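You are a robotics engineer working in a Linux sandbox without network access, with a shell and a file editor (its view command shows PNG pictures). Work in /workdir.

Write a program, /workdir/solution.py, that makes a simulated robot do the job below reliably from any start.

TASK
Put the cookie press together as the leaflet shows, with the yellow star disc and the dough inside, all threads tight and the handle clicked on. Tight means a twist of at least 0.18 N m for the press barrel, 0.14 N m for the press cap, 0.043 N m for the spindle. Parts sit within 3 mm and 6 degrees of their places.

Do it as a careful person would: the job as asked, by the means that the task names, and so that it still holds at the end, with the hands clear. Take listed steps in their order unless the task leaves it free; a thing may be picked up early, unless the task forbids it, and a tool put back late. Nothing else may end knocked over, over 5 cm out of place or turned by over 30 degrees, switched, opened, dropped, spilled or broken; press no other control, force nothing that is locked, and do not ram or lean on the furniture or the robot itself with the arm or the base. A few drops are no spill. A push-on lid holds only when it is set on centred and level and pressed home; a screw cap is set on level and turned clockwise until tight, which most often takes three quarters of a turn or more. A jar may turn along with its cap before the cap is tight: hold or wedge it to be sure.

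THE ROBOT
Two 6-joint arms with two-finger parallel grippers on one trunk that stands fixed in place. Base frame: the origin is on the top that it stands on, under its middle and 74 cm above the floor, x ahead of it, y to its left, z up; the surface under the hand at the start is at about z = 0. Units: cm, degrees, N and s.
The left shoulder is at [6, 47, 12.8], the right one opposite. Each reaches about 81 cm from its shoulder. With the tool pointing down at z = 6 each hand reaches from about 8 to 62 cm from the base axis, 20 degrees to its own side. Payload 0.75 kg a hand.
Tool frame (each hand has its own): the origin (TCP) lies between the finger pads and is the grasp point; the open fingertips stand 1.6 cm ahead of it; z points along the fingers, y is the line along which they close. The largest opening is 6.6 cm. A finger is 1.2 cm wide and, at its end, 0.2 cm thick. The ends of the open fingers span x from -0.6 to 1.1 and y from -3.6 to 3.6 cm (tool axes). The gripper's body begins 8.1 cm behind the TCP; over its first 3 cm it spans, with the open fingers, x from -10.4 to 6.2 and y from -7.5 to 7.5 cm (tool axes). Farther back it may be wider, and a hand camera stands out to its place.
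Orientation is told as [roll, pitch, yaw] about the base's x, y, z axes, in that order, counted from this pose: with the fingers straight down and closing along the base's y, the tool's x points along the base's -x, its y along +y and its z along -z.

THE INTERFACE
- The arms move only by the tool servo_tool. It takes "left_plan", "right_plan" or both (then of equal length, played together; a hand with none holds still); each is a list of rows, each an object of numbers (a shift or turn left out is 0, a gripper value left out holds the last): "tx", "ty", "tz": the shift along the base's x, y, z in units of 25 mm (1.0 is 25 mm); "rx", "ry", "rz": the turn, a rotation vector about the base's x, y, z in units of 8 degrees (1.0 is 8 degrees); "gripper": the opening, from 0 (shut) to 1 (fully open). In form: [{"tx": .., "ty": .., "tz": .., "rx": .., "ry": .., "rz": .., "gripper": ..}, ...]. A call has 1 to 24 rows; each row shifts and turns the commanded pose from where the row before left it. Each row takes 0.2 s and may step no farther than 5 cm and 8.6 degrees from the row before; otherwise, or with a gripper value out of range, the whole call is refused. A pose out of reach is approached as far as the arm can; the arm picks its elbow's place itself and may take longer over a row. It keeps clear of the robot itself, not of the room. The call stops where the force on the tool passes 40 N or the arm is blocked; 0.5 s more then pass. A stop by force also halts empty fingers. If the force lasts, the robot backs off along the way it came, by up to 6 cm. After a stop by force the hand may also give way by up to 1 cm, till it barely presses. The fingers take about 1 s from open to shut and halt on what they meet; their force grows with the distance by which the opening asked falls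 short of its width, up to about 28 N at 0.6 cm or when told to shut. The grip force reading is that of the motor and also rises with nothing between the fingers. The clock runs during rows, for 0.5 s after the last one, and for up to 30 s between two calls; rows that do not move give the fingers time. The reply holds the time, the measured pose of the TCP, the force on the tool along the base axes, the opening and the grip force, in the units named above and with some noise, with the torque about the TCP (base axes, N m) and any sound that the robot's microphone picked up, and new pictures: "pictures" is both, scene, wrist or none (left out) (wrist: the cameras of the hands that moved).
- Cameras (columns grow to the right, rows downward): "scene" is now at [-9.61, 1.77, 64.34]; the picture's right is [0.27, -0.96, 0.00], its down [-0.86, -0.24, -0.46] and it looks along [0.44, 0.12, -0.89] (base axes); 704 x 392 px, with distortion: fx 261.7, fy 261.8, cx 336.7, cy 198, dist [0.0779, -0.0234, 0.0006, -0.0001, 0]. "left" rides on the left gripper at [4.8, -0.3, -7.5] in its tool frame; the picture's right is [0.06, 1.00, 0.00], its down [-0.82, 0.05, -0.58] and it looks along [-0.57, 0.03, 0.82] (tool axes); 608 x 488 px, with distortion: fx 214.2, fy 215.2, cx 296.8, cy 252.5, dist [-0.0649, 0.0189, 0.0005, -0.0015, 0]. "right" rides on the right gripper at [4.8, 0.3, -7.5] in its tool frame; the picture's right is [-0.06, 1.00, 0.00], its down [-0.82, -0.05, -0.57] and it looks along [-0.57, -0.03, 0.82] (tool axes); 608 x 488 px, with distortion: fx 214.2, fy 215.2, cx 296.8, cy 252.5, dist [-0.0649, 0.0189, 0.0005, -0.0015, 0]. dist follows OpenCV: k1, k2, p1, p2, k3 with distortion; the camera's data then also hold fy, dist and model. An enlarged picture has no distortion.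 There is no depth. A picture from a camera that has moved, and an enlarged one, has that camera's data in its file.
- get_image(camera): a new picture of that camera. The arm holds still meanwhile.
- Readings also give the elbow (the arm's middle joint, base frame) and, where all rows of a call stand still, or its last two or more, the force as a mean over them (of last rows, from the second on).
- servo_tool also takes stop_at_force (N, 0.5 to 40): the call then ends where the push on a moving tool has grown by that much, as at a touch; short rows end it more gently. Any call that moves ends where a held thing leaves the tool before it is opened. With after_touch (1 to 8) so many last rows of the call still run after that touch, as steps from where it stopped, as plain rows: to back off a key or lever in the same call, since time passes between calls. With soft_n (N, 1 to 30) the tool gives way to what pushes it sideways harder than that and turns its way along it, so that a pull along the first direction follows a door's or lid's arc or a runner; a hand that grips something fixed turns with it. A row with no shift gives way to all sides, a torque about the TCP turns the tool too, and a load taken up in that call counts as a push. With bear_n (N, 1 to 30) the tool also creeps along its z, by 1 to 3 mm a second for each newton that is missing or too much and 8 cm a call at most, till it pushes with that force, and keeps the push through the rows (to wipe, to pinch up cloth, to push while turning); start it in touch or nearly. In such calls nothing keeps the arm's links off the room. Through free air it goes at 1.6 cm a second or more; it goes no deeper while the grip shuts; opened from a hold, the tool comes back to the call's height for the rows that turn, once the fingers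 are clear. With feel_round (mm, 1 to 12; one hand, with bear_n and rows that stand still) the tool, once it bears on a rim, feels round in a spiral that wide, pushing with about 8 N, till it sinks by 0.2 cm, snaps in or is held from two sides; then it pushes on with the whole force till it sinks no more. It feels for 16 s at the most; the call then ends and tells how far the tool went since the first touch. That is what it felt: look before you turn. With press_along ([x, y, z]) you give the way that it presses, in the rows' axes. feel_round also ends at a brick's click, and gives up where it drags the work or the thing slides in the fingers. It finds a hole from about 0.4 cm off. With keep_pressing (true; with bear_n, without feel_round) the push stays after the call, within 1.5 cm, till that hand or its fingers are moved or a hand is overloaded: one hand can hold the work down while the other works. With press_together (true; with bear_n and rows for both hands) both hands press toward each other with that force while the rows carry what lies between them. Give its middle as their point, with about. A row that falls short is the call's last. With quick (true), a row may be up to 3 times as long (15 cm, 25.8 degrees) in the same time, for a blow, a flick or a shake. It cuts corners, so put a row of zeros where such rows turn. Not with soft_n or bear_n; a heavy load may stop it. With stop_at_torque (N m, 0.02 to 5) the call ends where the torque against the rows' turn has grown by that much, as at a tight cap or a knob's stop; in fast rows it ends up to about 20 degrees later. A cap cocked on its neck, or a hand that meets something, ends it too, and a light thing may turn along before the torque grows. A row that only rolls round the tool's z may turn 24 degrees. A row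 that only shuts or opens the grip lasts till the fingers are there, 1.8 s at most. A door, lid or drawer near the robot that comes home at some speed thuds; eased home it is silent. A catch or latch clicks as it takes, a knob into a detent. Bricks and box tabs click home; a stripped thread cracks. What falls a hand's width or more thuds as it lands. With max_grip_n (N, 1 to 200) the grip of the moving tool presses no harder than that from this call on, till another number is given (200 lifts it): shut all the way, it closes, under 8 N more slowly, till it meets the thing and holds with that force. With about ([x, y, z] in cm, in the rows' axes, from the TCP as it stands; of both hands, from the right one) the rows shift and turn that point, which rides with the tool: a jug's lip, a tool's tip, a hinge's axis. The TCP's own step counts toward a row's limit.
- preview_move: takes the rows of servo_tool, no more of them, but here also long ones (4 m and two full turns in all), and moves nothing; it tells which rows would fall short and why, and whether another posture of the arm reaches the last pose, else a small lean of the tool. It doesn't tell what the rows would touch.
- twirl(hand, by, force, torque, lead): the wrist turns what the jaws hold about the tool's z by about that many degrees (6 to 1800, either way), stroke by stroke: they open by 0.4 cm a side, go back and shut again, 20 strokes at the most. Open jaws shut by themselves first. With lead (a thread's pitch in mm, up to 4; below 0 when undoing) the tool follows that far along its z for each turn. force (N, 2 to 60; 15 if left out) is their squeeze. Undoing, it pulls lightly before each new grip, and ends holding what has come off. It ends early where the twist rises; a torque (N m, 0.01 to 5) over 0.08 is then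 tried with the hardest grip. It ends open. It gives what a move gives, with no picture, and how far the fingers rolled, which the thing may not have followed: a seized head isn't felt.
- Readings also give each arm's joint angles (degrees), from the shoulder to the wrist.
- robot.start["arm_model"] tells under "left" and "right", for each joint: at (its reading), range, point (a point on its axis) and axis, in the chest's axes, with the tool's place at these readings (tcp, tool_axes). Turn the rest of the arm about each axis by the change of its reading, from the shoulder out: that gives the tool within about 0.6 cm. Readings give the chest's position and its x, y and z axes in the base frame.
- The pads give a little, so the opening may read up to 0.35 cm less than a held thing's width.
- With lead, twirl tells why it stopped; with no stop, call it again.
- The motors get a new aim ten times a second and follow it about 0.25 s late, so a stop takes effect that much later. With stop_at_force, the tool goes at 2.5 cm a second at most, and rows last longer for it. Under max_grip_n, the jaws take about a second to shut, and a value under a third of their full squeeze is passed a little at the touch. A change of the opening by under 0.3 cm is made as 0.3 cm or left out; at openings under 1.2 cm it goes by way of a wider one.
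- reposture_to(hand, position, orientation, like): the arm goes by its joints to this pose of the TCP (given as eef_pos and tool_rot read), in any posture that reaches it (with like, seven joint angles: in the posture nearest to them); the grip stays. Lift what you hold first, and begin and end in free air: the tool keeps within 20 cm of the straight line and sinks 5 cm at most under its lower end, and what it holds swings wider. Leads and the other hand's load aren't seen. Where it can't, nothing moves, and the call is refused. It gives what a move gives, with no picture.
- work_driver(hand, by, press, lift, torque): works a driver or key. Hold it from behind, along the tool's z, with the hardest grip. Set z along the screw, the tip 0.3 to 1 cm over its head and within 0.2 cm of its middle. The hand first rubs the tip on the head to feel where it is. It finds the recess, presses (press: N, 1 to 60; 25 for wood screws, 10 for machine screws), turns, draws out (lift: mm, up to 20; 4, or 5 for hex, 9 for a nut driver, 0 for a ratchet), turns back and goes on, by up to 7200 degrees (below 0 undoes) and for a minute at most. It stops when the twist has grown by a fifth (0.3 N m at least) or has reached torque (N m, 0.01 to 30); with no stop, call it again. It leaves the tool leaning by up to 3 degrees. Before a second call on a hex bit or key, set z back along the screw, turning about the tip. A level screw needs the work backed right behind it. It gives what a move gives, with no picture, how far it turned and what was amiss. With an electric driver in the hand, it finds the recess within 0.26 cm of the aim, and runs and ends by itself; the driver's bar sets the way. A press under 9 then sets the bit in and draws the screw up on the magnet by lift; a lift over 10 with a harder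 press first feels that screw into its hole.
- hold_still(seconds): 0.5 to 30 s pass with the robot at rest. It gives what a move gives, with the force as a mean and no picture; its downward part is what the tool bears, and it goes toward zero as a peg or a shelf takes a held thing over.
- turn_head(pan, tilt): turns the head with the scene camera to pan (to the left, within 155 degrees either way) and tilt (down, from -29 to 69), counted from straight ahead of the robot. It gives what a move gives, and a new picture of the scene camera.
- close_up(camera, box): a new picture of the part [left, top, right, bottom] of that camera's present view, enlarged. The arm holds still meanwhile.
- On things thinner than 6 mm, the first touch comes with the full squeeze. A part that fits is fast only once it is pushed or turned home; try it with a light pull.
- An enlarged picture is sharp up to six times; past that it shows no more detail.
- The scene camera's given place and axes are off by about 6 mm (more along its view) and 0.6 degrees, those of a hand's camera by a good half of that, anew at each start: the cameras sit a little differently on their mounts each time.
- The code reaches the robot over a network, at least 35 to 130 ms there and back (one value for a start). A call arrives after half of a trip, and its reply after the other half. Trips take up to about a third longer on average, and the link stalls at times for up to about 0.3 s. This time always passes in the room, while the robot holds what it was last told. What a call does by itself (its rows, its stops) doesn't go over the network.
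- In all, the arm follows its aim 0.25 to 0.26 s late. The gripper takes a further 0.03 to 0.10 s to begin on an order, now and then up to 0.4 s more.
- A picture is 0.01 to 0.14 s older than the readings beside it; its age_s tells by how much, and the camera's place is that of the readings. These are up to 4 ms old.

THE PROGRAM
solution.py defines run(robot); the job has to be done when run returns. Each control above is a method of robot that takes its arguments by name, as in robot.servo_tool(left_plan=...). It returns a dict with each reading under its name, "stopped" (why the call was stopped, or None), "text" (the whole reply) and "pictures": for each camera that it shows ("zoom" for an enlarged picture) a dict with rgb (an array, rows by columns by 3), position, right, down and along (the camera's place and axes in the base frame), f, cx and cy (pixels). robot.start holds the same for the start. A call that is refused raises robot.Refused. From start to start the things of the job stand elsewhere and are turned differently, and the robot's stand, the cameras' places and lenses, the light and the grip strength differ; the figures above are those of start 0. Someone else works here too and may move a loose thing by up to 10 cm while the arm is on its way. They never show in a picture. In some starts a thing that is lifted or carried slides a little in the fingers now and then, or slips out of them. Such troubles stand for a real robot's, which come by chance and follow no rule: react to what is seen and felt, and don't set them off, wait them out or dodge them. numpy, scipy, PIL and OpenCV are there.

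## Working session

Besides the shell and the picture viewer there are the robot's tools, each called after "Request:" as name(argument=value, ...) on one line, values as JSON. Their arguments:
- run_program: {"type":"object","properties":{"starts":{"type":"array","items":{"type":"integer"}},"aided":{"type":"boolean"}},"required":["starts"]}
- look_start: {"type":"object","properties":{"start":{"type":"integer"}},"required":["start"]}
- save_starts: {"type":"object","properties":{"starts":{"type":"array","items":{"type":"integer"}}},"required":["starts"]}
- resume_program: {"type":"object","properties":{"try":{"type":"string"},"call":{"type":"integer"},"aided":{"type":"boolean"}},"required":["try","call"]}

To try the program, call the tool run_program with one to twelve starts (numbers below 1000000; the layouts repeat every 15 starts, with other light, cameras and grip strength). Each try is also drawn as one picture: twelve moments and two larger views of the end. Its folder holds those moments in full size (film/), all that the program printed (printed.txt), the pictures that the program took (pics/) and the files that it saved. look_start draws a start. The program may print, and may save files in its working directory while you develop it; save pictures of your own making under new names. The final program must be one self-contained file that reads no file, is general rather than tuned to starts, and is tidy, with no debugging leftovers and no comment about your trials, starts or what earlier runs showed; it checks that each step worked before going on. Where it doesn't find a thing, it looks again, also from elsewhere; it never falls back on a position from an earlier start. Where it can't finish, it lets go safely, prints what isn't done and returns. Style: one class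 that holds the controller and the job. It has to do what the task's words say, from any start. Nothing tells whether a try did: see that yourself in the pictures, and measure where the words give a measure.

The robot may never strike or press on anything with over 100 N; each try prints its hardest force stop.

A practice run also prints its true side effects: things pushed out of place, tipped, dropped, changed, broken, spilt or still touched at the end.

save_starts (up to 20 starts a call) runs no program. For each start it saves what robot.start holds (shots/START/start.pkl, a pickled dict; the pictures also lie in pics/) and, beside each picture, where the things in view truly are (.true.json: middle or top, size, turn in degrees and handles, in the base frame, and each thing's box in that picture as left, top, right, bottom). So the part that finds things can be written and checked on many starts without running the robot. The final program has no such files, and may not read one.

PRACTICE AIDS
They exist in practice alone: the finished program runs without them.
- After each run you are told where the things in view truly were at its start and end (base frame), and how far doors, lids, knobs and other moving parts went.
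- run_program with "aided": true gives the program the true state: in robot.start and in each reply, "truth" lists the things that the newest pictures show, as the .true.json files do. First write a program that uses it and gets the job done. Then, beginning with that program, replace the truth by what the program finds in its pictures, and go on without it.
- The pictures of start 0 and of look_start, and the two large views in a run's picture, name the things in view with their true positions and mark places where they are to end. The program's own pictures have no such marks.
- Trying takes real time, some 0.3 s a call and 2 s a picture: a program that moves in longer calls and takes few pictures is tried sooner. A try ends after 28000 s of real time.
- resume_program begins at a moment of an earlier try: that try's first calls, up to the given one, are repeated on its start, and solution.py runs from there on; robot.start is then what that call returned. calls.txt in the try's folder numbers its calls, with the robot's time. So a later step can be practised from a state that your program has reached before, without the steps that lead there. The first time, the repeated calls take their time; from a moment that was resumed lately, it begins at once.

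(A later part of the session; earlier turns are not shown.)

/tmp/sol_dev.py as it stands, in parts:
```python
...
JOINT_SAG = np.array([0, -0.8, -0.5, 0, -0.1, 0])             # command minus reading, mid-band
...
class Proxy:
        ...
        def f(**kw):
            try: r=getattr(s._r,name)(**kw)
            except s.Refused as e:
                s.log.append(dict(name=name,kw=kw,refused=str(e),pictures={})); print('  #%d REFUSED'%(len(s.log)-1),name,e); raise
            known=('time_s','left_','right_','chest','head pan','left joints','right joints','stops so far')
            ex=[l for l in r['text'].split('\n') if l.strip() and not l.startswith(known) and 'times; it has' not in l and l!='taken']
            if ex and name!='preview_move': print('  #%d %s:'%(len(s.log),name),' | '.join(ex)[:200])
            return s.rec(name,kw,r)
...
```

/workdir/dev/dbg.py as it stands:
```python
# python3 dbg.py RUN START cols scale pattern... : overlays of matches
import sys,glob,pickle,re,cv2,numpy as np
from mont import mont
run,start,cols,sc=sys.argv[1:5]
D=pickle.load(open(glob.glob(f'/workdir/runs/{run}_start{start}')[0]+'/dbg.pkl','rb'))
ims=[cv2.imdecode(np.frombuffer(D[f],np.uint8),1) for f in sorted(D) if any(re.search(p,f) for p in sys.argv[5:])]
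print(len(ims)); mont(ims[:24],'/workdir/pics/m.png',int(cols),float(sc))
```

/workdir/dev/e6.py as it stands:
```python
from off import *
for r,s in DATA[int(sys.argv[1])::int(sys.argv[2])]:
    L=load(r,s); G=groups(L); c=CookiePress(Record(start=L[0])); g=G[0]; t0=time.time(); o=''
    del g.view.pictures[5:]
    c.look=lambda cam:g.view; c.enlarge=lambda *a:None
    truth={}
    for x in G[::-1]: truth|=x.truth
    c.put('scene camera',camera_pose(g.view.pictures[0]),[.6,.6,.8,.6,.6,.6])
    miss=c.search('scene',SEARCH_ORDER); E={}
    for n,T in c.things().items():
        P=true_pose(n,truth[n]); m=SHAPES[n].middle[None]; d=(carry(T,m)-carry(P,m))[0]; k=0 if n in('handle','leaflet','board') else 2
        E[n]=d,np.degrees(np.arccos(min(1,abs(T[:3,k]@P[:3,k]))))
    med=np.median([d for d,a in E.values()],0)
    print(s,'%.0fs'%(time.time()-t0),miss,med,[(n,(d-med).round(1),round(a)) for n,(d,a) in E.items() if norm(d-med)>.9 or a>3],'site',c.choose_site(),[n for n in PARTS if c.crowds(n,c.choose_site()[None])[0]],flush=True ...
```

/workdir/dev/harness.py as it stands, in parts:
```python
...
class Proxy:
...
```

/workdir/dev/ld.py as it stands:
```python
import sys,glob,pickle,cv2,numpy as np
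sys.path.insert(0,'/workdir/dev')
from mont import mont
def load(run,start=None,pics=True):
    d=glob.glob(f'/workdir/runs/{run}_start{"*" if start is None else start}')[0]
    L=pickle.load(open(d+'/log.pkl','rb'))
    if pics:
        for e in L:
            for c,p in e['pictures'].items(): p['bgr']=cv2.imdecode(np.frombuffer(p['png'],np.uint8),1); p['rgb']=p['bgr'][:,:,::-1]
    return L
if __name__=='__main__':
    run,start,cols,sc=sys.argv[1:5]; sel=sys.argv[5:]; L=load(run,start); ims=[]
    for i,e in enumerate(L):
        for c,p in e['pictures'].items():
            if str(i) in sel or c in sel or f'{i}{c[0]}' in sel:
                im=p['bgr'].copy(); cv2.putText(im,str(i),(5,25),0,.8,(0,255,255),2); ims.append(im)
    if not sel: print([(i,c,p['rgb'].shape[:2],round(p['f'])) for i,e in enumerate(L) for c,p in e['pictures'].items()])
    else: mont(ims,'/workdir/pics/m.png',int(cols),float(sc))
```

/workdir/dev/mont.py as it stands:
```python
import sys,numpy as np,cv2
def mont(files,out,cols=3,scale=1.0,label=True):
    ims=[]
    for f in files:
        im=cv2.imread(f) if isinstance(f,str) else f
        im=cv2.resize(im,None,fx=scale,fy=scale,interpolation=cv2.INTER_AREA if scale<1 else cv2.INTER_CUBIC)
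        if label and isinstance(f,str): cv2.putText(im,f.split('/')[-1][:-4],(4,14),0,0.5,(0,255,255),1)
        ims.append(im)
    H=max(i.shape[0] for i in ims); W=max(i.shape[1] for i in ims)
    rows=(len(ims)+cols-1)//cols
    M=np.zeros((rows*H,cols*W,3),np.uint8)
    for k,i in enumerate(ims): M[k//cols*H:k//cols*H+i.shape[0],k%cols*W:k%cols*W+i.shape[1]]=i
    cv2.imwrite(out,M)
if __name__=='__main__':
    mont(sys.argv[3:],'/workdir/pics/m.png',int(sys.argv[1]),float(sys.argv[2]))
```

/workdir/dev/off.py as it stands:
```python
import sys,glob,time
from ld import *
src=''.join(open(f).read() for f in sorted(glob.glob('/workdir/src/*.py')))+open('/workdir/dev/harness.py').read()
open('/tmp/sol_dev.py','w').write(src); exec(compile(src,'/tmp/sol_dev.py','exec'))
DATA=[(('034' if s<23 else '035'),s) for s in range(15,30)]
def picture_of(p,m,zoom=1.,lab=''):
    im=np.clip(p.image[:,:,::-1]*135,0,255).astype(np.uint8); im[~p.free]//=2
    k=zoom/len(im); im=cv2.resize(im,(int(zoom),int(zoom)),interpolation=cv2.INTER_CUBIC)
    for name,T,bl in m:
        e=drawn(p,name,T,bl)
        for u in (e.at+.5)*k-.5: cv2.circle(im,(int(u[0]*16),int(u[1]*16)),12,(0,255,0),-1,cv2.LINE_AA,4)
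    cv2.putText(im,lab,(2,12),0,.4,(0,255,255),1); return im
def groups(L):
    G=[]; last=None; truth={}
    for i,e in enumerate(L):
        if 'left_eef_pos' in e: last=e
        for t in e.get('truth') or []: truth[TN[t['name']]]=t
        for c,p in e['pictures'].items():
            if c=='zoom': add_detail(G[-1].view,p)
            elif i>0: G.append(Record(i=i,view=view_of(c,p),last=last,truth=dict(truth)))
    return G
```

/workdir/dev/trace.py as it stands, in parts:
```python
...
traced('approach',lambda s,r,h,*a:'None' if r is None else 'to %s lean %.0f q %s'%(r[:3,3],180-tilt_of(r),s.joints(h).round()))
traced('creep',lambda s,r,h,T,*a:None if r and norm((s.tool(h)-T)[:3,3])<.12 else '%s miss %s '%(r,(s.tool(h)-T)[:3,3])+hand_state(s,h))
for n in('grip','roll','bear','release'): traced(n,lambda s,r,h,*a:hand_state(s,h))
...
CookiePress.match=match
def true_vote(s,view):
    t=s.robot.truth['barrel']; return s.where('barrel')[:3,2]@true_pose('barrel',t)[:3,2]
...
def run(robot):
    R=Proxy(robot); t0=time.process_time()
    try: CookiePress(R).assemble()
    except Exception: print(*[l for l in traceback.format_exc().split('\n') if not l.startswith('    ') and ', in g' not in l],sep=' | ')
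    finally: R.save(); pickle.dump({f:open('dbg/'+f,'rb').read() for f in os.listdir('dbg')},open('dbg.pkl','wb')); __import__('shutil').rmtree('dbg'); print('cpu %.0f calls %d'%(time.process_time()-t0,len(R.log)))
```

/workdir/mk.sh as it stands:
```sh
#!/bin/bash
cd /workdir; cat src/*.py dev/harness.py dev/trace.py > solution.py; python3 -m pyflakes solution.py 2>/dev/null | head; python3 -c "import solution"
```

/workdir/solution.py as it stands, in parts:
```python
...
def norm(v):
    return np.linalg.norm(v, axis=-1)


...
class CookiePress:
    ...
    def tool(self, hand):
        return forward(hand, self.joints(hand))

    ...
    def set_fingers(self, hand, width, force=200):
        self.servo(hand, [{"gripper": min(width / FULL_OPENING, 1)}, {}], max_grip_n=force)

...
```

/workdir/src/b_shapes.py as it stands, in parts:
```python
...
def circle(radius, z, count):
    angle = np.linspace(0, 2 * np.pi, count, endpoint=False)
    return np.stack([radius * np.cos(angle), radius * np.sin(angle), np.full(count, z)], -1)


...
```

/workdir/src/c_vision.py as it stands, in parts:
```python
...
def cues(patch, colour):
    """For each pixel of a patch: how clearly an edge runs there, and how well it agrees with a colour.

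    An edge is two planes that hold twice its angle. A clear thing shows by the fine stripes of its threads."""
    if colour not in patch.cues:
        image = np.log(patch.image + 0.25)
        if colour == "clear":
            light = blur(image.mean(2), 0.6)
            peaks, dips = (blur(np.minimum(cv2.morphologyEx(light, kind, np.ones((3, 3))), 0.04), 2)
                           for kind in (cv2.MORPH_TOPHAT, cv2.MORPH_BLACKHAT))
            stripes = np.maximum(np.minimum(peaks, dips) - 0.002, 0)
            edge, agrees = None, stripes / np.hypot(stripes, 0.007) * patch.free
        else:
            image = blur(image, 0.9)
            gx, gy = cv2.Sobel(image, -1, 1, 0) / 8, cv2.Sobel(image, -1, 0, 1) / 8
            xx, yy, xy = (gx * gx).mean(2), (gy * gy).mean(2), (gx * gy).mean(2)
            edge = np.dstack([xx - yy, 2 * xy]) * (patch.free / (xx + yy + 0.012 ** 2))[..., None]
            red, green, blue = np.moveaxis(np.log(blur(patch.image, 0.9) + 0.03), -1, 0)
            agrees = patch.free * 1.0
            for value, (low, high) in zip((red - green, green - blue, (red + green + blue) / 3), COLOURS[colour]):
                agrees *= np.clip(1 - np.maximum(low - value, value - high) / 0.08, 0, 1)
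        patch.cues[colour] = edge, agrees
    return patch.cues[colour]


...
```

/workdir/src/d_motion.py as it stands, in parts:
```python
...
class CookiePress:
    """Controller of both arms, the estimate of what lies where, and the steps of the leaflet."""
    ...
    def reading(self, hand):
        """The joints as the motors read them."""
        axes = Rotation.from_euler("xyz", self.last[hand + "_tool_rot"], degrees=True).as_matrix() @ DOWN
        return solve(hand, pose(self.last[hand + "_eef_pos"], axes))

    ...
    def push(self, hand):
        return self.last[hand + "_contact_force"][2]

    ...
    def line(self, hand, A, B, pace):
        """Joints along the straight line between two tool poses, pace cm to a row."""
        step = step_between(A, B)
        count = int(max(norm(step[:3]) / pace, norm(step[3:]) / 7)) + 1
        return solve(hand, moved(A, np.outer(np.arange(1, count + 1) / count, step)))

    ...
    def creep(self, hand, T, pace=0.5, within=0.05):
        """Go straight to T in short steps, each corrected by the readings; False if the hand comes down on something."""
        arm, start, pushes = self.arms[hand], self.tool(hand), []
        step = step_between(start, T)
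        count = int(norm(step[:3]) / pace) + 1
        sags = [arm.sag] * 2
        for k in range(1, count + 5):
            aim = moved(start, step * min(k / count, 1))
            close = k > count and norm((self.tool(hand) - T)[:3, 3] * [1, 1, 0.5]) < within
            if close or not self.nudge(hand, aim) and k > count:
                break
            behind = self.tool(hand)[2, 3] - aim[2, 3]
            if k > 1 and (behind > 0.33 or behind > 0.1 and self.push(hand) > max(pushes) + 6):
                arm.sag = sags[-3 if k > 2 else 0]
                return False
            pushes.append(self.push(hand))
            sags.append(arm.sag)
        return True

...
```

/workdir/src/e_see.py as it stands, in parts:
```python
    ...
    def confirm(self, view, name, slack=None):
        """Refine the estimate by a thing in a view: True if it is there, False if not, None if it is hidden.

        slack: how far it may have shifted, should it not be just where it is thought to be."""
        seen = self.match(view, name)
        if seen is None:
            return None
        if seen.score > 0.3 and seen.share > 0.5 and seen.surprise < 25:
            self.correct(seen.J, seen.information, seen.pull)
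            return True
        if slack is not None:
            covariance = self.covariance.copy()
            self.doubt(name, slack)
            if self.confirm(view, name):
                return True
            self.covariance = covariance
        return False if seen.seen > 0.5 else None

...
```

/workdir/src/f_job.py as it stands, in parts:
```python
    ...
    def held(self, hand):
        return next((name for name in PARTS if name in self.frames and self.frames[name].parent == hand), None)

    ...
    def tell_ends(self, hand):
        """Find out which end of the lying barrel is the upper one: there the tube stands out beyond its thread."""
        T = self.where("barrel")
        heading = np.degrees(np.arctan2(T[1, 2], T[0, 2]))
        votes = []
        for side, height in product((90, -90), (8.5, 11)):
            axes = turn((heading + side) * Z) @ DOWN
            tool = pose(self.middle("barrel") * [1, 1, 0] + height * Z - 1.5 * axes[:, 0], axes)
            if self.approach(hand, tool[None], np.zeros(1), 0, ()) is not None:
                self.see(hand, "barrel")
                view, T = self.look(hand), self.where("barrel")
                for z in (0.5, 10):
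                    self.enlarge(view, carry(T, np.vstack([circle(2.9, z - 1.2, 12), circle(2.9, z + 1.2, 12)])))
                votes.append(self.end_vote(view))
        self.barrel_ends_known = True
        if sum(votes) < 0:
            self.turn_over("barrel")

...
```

View /workdir/pics/m.png

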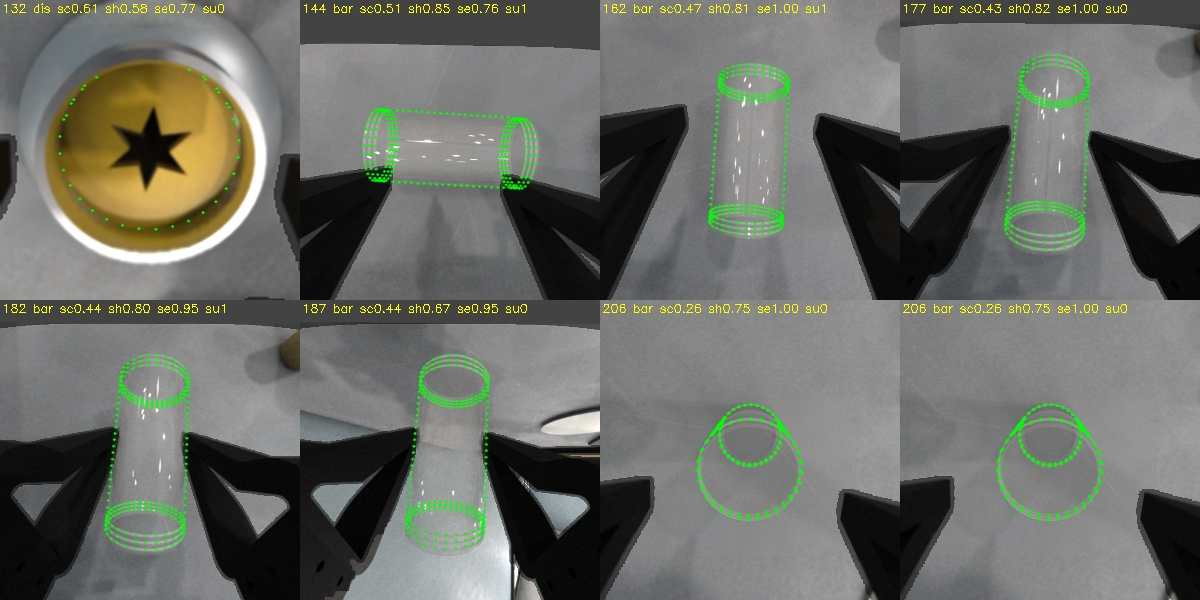

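```bash
cd /workdir/dev; python3 ld.py 037 2 3 0.8 206 147 148 ; python3 -c "
from ld import *
L=load('037',2); print([(i,round(p['f']),p['rgb'].shape) for i,e in enumerate(L) for c,p in e['pictures'].items() if i in(205,206,146,147,148)])"
```

```text
[(146, 884, (486, 608, 3)), (147, 906, (486, 608, 3)), (205, 214, (488, 608, 3)), (206, 768, (486, 608, 3))]
```

View /workdir/pics/m.png

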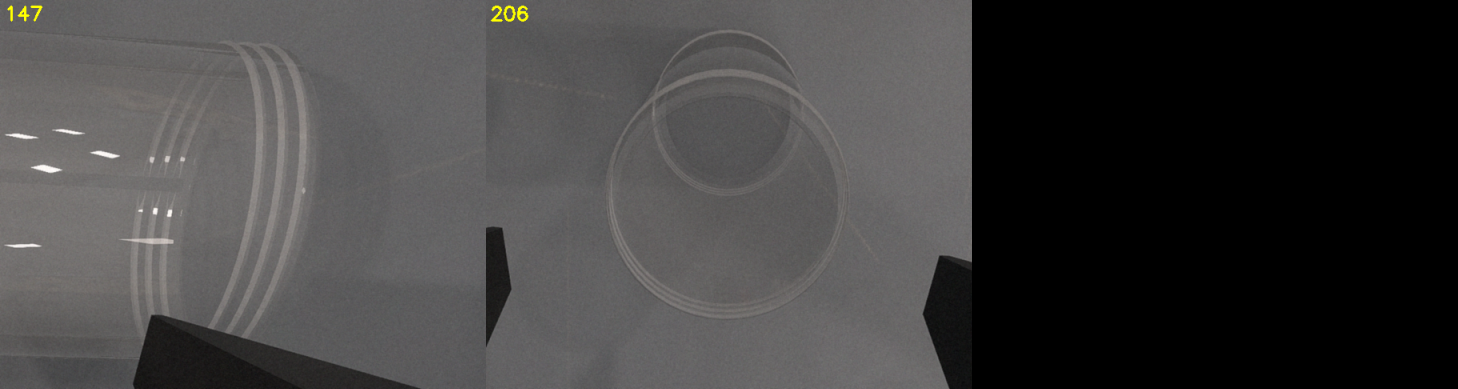

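```bash
cd /workdir; python3 - <<'EOF'
p='src/c_vision.py'; s=open(p).read()
s=s.replace("stripes = np.maximum(np.minimum(peaks, dips) - 0.002, 0)","stripes = np.maximum(0.7 * np.minimum(peaks, dips) + 0.5 * peaks - 0.0025, 0)")
open(p,'w').write(s)
p='src/e_see.py'; s=open(p).read()
s=s.replace("if seen.score > 0.3 and seen.share > 0.5 and","if seen.score > (0.2 if name == \"barrel\" else 0.3) and seen.share > 0.5 and")
open(p,'w').write(s)
p='src/f_job.py'; s=open(p).read()
s=s.replace('''        votes = []
''','''        votes = []
        self.set_fingers(hand, 0, 5)
''')
open(p,'w').write(s)
p='dev/harness.py'; s=open(p).read()
s=s.replace("TN={","say=print\nimport builtins\ndef print(*a,**k):\n    if TRACE_FILE:\n        with open('trace.txt','a') as f: say(*a,file=f,**{x:y for x,y in k.items() if x!='file'})\n    else: say(*a,**k)\nTRACE_FILE=False\nTN={").replace("say=print\nimport builtins","import builtins\nsay=builtins.print")
open(p,'w').write(s)
p='dev/trace.py'; s=open(p).read()
s=s.replace("    R=Proxy(robot); t0","    global TRACE_FILE; TRACE_FILE=True\n    R=Proxy(robot); t0")
s=s.replace("except Exception: print(","except Exception: say(")
s=s.replace("print('cpu %.0f","say('cpu %.0f")
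s=s.replace("if ', in g' not in l","if ', in g' not in l").replace("*[l for l in traceback.format_exc()","*[l.replace('  File \"solution.py\", line','') for l in traceback.format_exc()")
s=s.replace("if r and norm((s.tool(h)-T)[:3,3])<.12 else","if r and (norm((s.tool(h)-T)[:3,3])<.12 or s.tool(h)[2,3]<T[2,3]-.1 and norm((s.tool(h)-T)[:2,3])<.15) else")
open(p,'w').write(s)
EOF
./mk.sh; cd dev; (python3 e6.py 0 4 & python3 e6.py 1 4; wait) 2>&1 | sort | cut -c1-100
```

```text
15 41s [] [-0.14 -0.69 -0.  ] [('leaflet', array([0.8, 0.3, 0. ]), 0)] site [12.  -2.5  0. ] ['pisto
16 39s [] [ 0.46  0.21 -0.  ] [] site [12.  -2.5  0. ] []
19 42s [] [-0.93 -0.04 -0.  ] [] site [12.  -2.5  0. ] []
20 39s [] [ 0.66  0.12 -0.  ] [] site [12.  -2.5  0. ] []
23 37s [] [-0.54  1.02  0.  ] [('dough', array([-0.4, -0. , -0. ]), 7)] site [12.11 -1.08  0.  ] []
24 39s [] [-0.23  0.16 -0.  ] [] site [23. -2.  0.] ['handle']
27 41s [] [-1.4  -0.13  0.  ] [] site [12.  -2.5  0. ] ['dough']
28 38s [] [ 0.1  -0.66 -0.  ] [] site [22. -2.  0.] []
```

Request:
run_program(starts=[2], aided=true)

```text
start 2: the program ran to its end; ended at 213 s after 227 calls; force stops 0; side effects: none; picture: runs/038_start2/film.png
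truly, at the start (base frame, cm): press foot ring middle [12.8, -2.9, 1.4], turned -146.0 degrees; star disc middle [2.4, 22.5, 2.4], turned -61.0 degrees; dough log middle [12.9, 14.5, 3.6], turned -16.0 degrees; piston middle [12.4, -29.6, 1.4], turned 55.0 degrees; press barrel middle [34.0, 11.2, 2.5], turned 44.0 degrees; press cap middle [19.8, -44.3, 1.3], turned -5.0 degrees; spindle middle [17.2, -16.7, 5.8], turned -82.0 degrees; press handle middle [20.9, -34.4, 1.2], turned -118.0 degrees; leaflet middle [45.7, -30.0, 13.3], turned -81.0 degrees; spindle block middle [17.2, -16.7, 1.8], turned -82.0 degrees; dough saucer middle [20.5, 33.0, 0.4], turned -90.0 degrees; ribbon disc middle [3.7, 14.8, 2.4], turned -41.0 degrees; disc board middle [2.4, 22.5, 1.1], turned -81.0 degrees; flower disc middle [1.2, 30.2, 2.4], turned -81.0 degrees
truly, at the end (base frame, cm): press foot ring middle [12.8, -2.9, 1.4], turned -146.0 degrees; star disc middle [12.7, -2.9, 1.6], turned -41.0 degrees; dough log middle [12.9, 14.5, 3.6], turned -16.0 degrees; piston middle [12.4, -29.6, 1.4], turned 55.0 degrees; press barrel middle [31.8, 12.1, 5.3], turned -127.0 degrees; press cap middle [19.8, -44.3, 1.3], turned -5.0 degrees; spindle middle [17.2, -16.7, 5.8], turned -82.0 degrees; press handle middle [20.9, -34.4, 1.2], turned -118.0 degrees; dough saucer middle [20.5, 33.0, 0.4], turned -90.0 degrees; ribbon disc middle [3.7, 14.8, 2.4], turned -41.0 degrees; disc board middle [2.4, 22.5, 1.1], turned -81.0 degrees; spindle block middle [17.2, -16.7, 1.8], turned -82.0 degrees; leaflet middle [45.7, -30.0, 13.3], turned -81.0 degrees; flower disc middle [1.2, 30.2, 2.4], turned -81.0 degrees
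Traceback (most recent call last): |  1592, in run |  1490, in assemble |  1467, in fit_part |  1391, in fetch |  1232, in take | RuntimeError: the fingers came down on something at the barrel | 
cpu 51 calls 228
```

```bash
cd /workdir; tail -8 runs/038*/trace.txt | cut -c1-200; cat > dev/tr.py <<'EOF'
# python3 tr.py RUN START a b : readings of calls a..b
import sys; from ld import *
L=load(sys.argv[1],sys.argv[2],False); a,b=map(int,sys.argv[3:5])
for i in range(a,min(b+1,len(L))):
    e=L[i]; h='left' if 'left_plan' in e['kw'] else 'right' if 'right_plan' in e['kw'] else None
    if h and e['name']=='servo_tool':
        R=e['kw'][h+'_plan']; d=np.array([[r.get(k,0) for k in('tx','ty','tz')] for r in R]).sum(0)*2.5
        print(i,len(R),d.round(2),e[h+'_eef_pos'],'F',e[h+'_contact_force'],'T',e[h+'_wrist_torque'],'w',e[h+'_gripper_width'],e['stopped'] or '')
    else: print(i,e['name'])
EOF
cd dev; python3 tr.py 038 2 208 228
```

```text
#208 creep(left,0) True miss [-0.01 -0.18  0.07] tcp [31.88 11.66  5.24] j6 -132 F 6 tw -0.01 w 4.87 
#209 bear(left,0) tcp [31.87 11.66  5.24] j6 -132 F 3 tw 0.04 w 4.87 
#210 release(left) tcp [31.89 11.59  5.18] j6 -132 F 1 tw -0.04 w 6.58 
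#213 set_down(left)  
#216 approach(left,6) to [31.98 11.83  9.5 ] lean 0 q [ -54.   15.   83.    1.   81. -123.] 
#218 observe(left,barrel)  dou+ sau+ bar+ | barrel err [ 0.18 -0.31 -0.05] tilt 0.0/0 
#221 observe(left,barrel)  dou+ sau+ bar+ | barrel err [ 0.17 -0.32 -0.05] tilt 0.0/0 
#227 creep(left) False miss [-0.07 -0.11  2.75] tcp [31.9  11.67 12.25] j6 -123 F 5 tw 0.00 w 6.58 
208 1 [-0.06  0.16 -0.11] [31.95, 13.19, 5.14] F [0.2, 2.1, 5.5] T [-0.18, -0.01, -0.19] w 4.87 
209 3 [ 0.19 -0.26  0.52] [31.94, 13.19, 5.14] F [-2.5, 5.0, 2.7] T [0.12, 0.07, 0.25] w 4.87 
210 2 [0. 0. 0.] [31.96, 13.12, 5.08] F [1.7, -6.0, 1.0] T [0.27, 0.03, 0.21] w 6.58 
211 1 [ 0.06 -0.21  0.75] [31.95, 13.13, 5.08] F [0.0, 1.9, -3.1] T [-0.3, 0.08, -0.15] w 6.58 
212 1 [ 0.   -0.05  0.93] [31.88, 13.19, 5.57] F [0.7, 0.0, -7.6] T [-0.34, 0.08, -0.12] w 6.58 
213 8 [-0.1   0.27  7.96] [31.89, 13.12, 13.51] F [-0.2, 0.2, -6.6] T [-0.29, 0.1, -0.12] w 6.58 
214 2 [0. 0. 0.] [31.89, 13.12, 13.51] F [1.1, 0.2, -6.1] T [-0.34, 0.12, -0.15] w 6.58 
215 preview_move
216 20 [-0.04 -0.31  1.18] [31.83, 12.97, 15.76] F [-7.8, 9.3, -3.9] T [-0.19, -0.3, 0.06] w 6.58 
217 get_image
218 close_up
219 4 [-0.11 -0.13 -3.38] [31.71, 12.69, 12.89] F [1.4, -2.1, 4.0] T [0.35, 0.15, -0.08] w 6.58 
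220 get_image
221 close_up
222 1 [ 0.09  0.07 -0.17] [31.69, 12.73, 12.47] F [-4.8, 7.6, -1.5] T [-0.23, -0.15, 0.01] w 6.58 
223 1 [0.08 0.08 0.86] [31.81, 12.82, 12.43] F [0.8, -2.0, -4.8] T [-0.21, -0.25, -0.04] w 6.58 
224 1 [-0.21 -0.14  0.41] [31.82, 12.83, 12.62] F [3.0, -3.3, -3.9] T [-0.1, -0.15, 0.0] w 6.58 
225 1 [-0.09 -0.08  0.1 ] [31.72, 12.76, 12.74] F [3.8, -5.1, -4.6] T [0.07, -0.02, 0.02] w 6.58 
226 1 [ 0.02 -0.02 -0.45] [31.82, 12.62, 12.68] F [10.0, -12.0, -0.4] T [0.29, 0.17, 0.01] w 6.58 
227 1 [-0.08  0.11 -1.44] [31.73, 12.62, 12.26] F [1.6, -1.6, 4.7] T [0.17, 0.23, 0.0] w 6.58 
```

```bash
cd /workdir; python3 - <<'EOF'
p='src/d_motion.py'; s=open(p).read()
s=s.replace('''            if k > 1 and (behind > 0.33 or behind > 0.1 and self.push(hand) > max(pushes) + 6):''','''            if k > 1 and behind > 0.15 and self.push(hand) > max(*pushes, 4) + 5:''')
open(p,'w').write(s)
p='dev/trace.py'; s=open(p).read()
s=s.replace("def true_vote(",'''servo0=CookiePress.servo
def servo(s,h,rows,**k):
    servo0(s,h,rows,**k); s.robot.log[-1]['joint']=(h,s.arms[h].command.copy(),s.reading(h),s.arms[h].sag.copy(),s.held(h))
CookiePress.servo=servo
def true_vote(''')
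open(p,'w').write(s)
EOF
./mk.sh
```

```text
(no output)
```

Request:
run_program(starts=[2], aided=true)

```text
start 2: the program ran to its end; ended at 406 s after 416 calls; force stops 0; side effects: none; picture: runs/039_start2/film.png
truly, at the start (base frame, cm): press foot ring middle [12.8, -2.9, 1.4], turned -146.0 degrees; star disc middle [2.4, 22.5, 2.4], turned -61.0 degrees; dough log middle [12.9, 14.5, 3.6], turned -16.0 degrees; piston middle [12.4, -29.6, 1.4], turned 55.0 degrees; press barrel middle [34.0, 11.2, 2.5], turned 44.0 degrees; press cap middle [19.8, -44.3, 1.3], turned -5.0 degrees; spindle middle [17.2, -16.7, 5.8], turned -82.0 degrees; press handle middle [20.9, -34.4, 1.2], turned -118.0 degrees; leaflet middle [45.7, -30.0, 13.3], turned -81.0 degrees; spindle block middle [17.2, -16.7, 1.8], turned -82.0 degrees; dough saucer middle [20.5, 33.0, 0.4], turned -90.0 degrees; ribbon disc middle [3.7, 14.8, 2.4], turned -41.0 degrees; disc board middle [2.4, 22.5, 1.1], turned -81.0 degrees; flower disc middle [1.2, 30.2, 2.4], turned -81.0 degrees
truly, at the end (base frame, cm): press foot ring middle [13.2, -2.1, 1.4], turned 106.0 degrees; star disc middle [13.2, -2.1, 1.6], turned -161.0 degrees; dough log middle [13.2, -2.3, 5.4], turned -19.0 degrees; piston middle [12.4, -29.6, 1.4], turned 55.0 degrees; press barrel middle [13.2, -2.1, 7.1], turned 124.0 degrees; press cap middle [19.8, -44.3, 1.3], turned -5.0 degrees; spindle middle [17.2, -16.7, 5.8], turned -82.0 degrees; press handle middle [20.9, -34.4, 1.2], turned -118.0 degrees; spindle block middle [17.2, -16.7, 1.8], turned -82.0 degrees; dough saucer middle [20.5, 33.0, 0.4], turned -90.0 degrees; leaflet middle [45.7, -30.0, 13.3], turned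 -81.0 degrees; flower disc middle [1.2, 30.2, 2.4], turned -81.0 degrees; disc board middle [2.4, 22.5, 1.1], turned -81.0 degrees
Traceback (most recent call last): |  1596, in run |  1490, in assemble |  1467, in fit_part |  1391, in fetch |  1233, in take |  1160, in see | RuntimeError: the piston is not where it was | 
cpu 58 calls 417
```

```bash
cd /workdir; awk -F'[# ]' '$2>215' runs/039*/trace.txt | cut -c1-210; cd dev; python3 dbg.py 039 2 5 0.9 '04(0[89]|1.)_piston' '03[6-9]._(dough|barrel)'
```

```text
#216 creep(left) True miss [-0.16  0.1   0.01] tcp [31.91 12.08  9.51] j6 -123 F -1 tw -0.01 w 6.58 
#218 observe(left,barrel)  dou+ sau+ bar+ | barrel err [ 0.27 -0.22 -0.05] tilt 0.0/0 
#223 creep(left) True miss [-0.11  0.13  0.01] tcp [31.96 12.11  9.51] j6 -123 F -0 tw -0.00 w 6.58 
#224 grip(left,barrel) tcp [31.91 12.08  9.52] j6 -123 F 1 tw 0.06 w 4.90 
#227 observe(left,barrel)  dou+ bar+ | barrel err [ 0.34 -0.22 -0.06] tilt 1.2/1 inhand [ 0.04 -0.02  0.01] [-0.24  0.8 ] 
#227 take(barrel)  
#229 approach(left,1) to [12.72 -2.89 12.42] lean 1 q [ -82.   30.   62.   -0.   87. -152.] 
#232 observe(left,ring,barrel)  dis! dou+ rin+ bar+ | ring err [ 0.02  0.07 -0.04] tilt 0.0/0 | barrel err [-0.07  0.02 -0.04] tilt 0.9/1 inhand [ 0.04 -0.01 -0.01] [-0.2   0.94] 
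#242 observe(left,ring,barrel)  dis! dou+ rin+ bar+ | ring err [ 0.02  0.08 -0.05] tilt 0.0/0 | barrel err [-0.04  0.02 -0.04] tilt 0.3/1 inhand [ 0.05 -0.01 -0.02] [-0.17  1.02] 
#248 observe(left,ring,barrel)  dis! dou+ rin+ bar+ | ring err [ 0.01  0.08 -0.05] tilt 0.0/0 | barrel err [-0.04  0.03 -0.1 ] tilt 0.3/1 inhand [ 0.05 -0.01 -0.02] [-0.16  1.07] 
#255 creep(left,0) False miss [0.03 0.   0.44] tcp [12.74 -2.87 11.82] j6 -152 F 14 tw -0.02 w 4.90 
#255 insert(left,barrel)  
#256 bear(left,10) tcp [12.74 -2.87 11.81] j6 -152 F 12 tw 0.02 w 4.90 
#257 roll(left,66,0) tcp [12.78 -2.91 11.74] j6 -86 F 10 tw 0.05 w 4.90 
#258 roll(left,66,0) tcp [12.76 -2.9  11.69] j6 -21 F 12 tw 0.05 w 4.90 
#259 roll(left,66,0) tcp [12.72 -2.93 11.59] j6 46 F 12 tw 0.09 w 4.90 
#260 roll(left,66,0) tcp [12.71 -2.89 11.54] j6 112 F 17 tw 0.02 w 4.90 
#261 roll(left,52,0) tcp [12.74 -2.87 11.47] j6 164 F 18 tw 0.04 w 4.90 
#262 bear(left,0) tcp [12.73 -2.87 11.47] j6 164 F 4 tw -0.00 w 4.90 
#263 release(left,ring) tcp [12.81 -2.87 11.49] j6 164 F 2 tw -0.01 w 6.58 
#265 roll(left,-324) tcp [12.78 -2.99 11.39] j6 -159 F 2 tw -0.07 w 6.58 
#267 observe(left,barrel)  dis! rin+ dou+ bar+ | barrel err [ 0.03  0.02 -0.15] tilt 0.3/0 
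#271 creep(left) True miss [-0.05  0.06  0.12] tcp [12.66 -2.84 11.63] j6 -160 F 1 tw -0.01 w 6.58 
#272 grip(left,barrel) tcp [12.68 -2.83 11.62] j6 -160 F 1 tw -0.01 w 4.90 
#273 bear(left,26) tcp [12.69 -2.8  11.6 ] j6 -160 F 26 tw 0.02 w 4.90 
#274 roll(left,66,0) tcp [12.71 -2.84 11.54] j6 -94 F 21 tw 0.04 w 4.90 
#275 roll(left,66,0) tcp [12.7  -2.85 11.46] j6 -28 F 21 tw 0.06 w 4.90 
#276 roll(left,66,0) tcp [12.69 -2.83 11.4 ] j6 38 F 22 tw 0.06 w 4.90 
#277 roll(left,66,0) tcp [12.69 -2.81 11.34] j6 104 F 24 tw 0.02 w 4.90 
#278 roll(left,60,0) tcp [12.69 -2.8  11.27] j6 164 F 22 tw 0.02 w 4.90 
#279 bear(left,0) tcp [12.68 -2.8  11.28] j6 164 F 2 tw 0.06 w 4.90 
#280 release(left,ring) tcp [12.73 -2.79 11.29] j6 164 F 1 tw 0.02 w 6.58 
#282 roll(left,-324) tcp [12.64 -2.63 11.14] j6 -160 F -3 tw -0.00 w 6.58 
#284 observe(left,barrel)  dis! rin+ dou+ gre! bar+ | barrel err [-0.04 -0.02 -0.07] tilt 0.0/0 
#290 grip(left,barrel) tcp [12.67 -2.73 11.28] j6 -160 F 0 tw 0.00 w 4.84 
#291 bear(left,26) tcp [12.68 -2.72 11.27] j6 -160 F 28 tw -0.05 w 4.84 
#292 roll(left,66,0) tcp [12.76 -2.8  11.2 ] j6 -95 F 27 tw 0.05 w 4.84 
#293 roll(left,66,0) tcp [12.56 -2.4   9.57] j6 -30 F 14 tw 0.30 w 4.87 
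#294 roll(left,66,0) tcp [13.19 -2.05  8.88] j6 36 F 12 tw 0.28 w 4.87 
#295 bear(left,0) tcp [13.23 -2.08  8.88] j6 38 F 6 tw 0.03 w 4.87 
#296 release(left,ring) tcp [13.26 -2.14  8.84] j6 38 F 2 tw 0.02 w 6.58 
#301 observe(left,barrel)  dis+ rin! blu+ blo+ pis+ bar+ | barrel err [ 0.02  0.02 -0.02] tilt 1.3/0 
#304 fit_part(barrel)  [8s]
#309 survey()  green disc[0.5 0.3 0. ] saucer[ 0.6 -0.1 -0.1] cap[-0.8 -0.1 -0. ] handle[-0.5 -0.2 -0. ] piston[-0.5  0.  -0.1] 
#312 approach(left,5) to [13.19 14.55  6.77] lean 0 q [-78.  -1. 113.   0.  69.  34.] 
#314 observe(left,dough)  blu+ rin+ blo! dou+ | dough err [ 0.29  0.05 -0.02] tilt 0.1/0 
#317 observe(left,dough)  blu+ rin+ spi+ blo! dou+ | dough err [ 0.29  0.05 -0.02] tilt 0.1/0 
#328 observe(left,dough)  blu+ rin+ spi! blo! dou+ | dough err [ 0.3   0.05 -0.02] tilt 0.1/0 
#331 grip(left,dough) tcp [13.19 14.52  6.84] j6 34 F 0 tw -0.05 w 3.53 
#334 observe(left,dough)  blu+ rin+ dou+ | dough err [ 0.15 -0.35 -0.55] tilt 0.3/1 inhand [-0.35  0.03  0.57] [ 0.79 -0.28] 
#334 take(dough)  
#336 approach(left,1) to [13.22 -1.8  19.87] lean 1 q [-82.  29.  51.   0. 101.  38.] 
#339 observe(left,barrel,dough)  dis! rin+ blu+ bar+ dou+ | barrel err [ 0.03  0.04 -0.04] tilt 0.3/0 | dough err [-0.14 -0.29 -0.6 ] tilt 0.3/1 inhand [-0.37  0.04  0.6 ] [ 0.62 -0.17] 
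#345 creep(left) True miss [-0.17 -0.06  0.13] tcp [13.07 -1.85 21.04] j6 39 F -8 tw 0.01 w 3.53 
#348 observe(left,barrel,dough)  dis! rin+ blu+ bar+ dou+ | barrel err [ 0.02  0.05 -0.03] tilt 0.2/0 | dough err [-0.19 -0.28 -0.59] tilt 0.3/1 inhand [-0.38  0.05  0.61] [ 0.55 -0.11] 
#354 creep(left) True miss [0.06 0.08 0.08] tcp [13.3  -1.71 20.4 ] j6 38 F 0 tw -0.01 w 3.50 
#357 observe(left,barrel,dough)  dis! rin+ blu+ bar+ dou+ | barrel err [ 0.01  0.07 -0.03] tilt 0.2/0 | dough err [-0.15 -0.26 -0.56] tilt 0.1/0 inhand [-0.38  0.05  0.64] [ 0.41 -0.08] 
#365 observe(left,barrel,dough)  dis! rin+ blu+ bar+ dou+ | barrel err [ 0.06  0.08 -0.03] tilt 0.2/0 | dough err [-0.07 -0.35 -0.59] tilt 0.1/0 inhand [-0.38  0.05  0.66] [ 0.36 -0.05] 
#370 creep(left) True miss [ 0.03 -0.06  0.13] tcp [13.31 -1.82 20.5 ] j6 39 F -7 tw 0.00 w 3.50 
#385 insert(left,dough)  
#386 bear(left,0) tcp [13.3  -1.74 14.52] j6 38 F 1 tw 0.01 w 3.50 
#387 release(left,ring) tcp [13.36 -1.73 14.52] j6 38 F -0 tw 0.02 w 5.32 
#392 observe(left,dough)  rin+ blu+ pis+ dou! | dough err [-0.04  0.19  0.  ] tilt 0.1/0 
the dough is not in its place
#395 fit_part(dough)  [5s]
#400 survey()  green disc[0.5 0.3 0. ] saucer[ 0.6 -0.1 -0.1] cap[-0.8 -0.1 -0. ] handle[-0.5 -0.2 -0. ] piston[-0.5  0.  -0.1] 
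#403 approach(right,4) to [ 11.89 -29.55   3.04] lean 0 q [  71.  -25.  146.   -0.   60. -138.] 
#405 observe(right,piston)  han+ cap+ pis+ | piston err [-0.46  0.03 -0.06] tilt 0.1/0 
#408 observe(right,piston)  han+ cap+ pis+ | piston err [-0.43  0.03 -0.06] tilt 0.1/0 
#416 observe(right,piston)  han+ pis! | piston err [-0.44  0.03 -0.06] tilt 0.1/0 
6
```

View /workdir/pics/m.png

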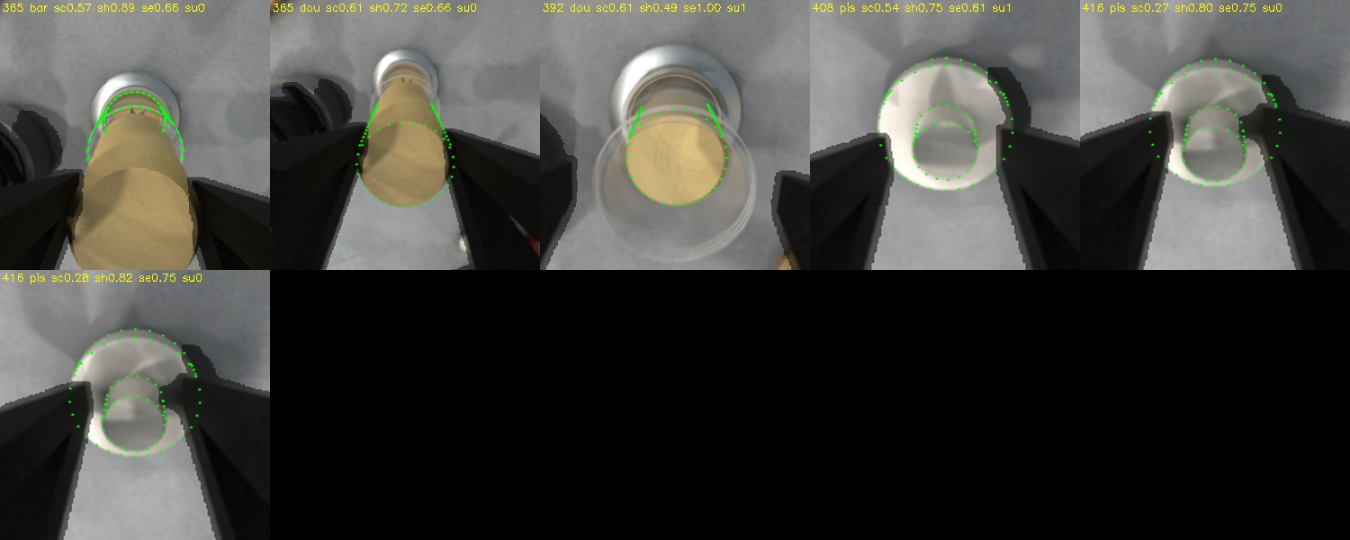

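```bash
cd /workdir/dev; cat > f1.py <<'EOF'
from off import *
L=load(sys.argv[1],sys.argv[2],False); prev={}
W,H=700,170; im=np.full((H*5,W*2,3),255,np.uint8); n=len(L)
for i,e in enumerate(L):
    if 'joint' not in e: continue
    h,c,q,sag,held=e['joint']
    if h in prev:
        c0,q0=prev[h]
        for j in range(5):
            d=q[j]-q0[j]; col=(0,0,255) if d>.04 else (255,0,0) if d<-.04 else (170,170,170)
            k=[250,70,70,150,200][j]; y=int(H*j+H/2-(c[j]-q[j]-JOINT_SAG[j])*k); x=int(i/n*2*W)
            cv2.circle(im,(x,y),3 if abs(d)>1 else 2,col,-1 if abs(d)<1 else 1); cv2.circle(im,(x,int(H*j+H/2-(sag[j]-JOINT_SAG[j])*k)),1,(0,160,0),-1)
    prev[h]=c,q
for j in range(5): cv2.line(im,(0,H*j),(2*W,H*j),(0,0,0)); cv2.putText(im,'j%d  +-%.2f'%(j,H/2/[250,70,70,150,200][j]),(3,H*j+14),0,.45,(0,0,0))
for i in range(0,n,50): cv2.putText(im,str(i),(int(i/n*2*W),H*5-3),0,.4,(0,0,0))
cv2.imwrite('../pics/f.png',im)
EOF
python3 f1.py 039 2; python3 ld.py 039 2 3 0.75 328 333 334
```

```text
(no output)
```

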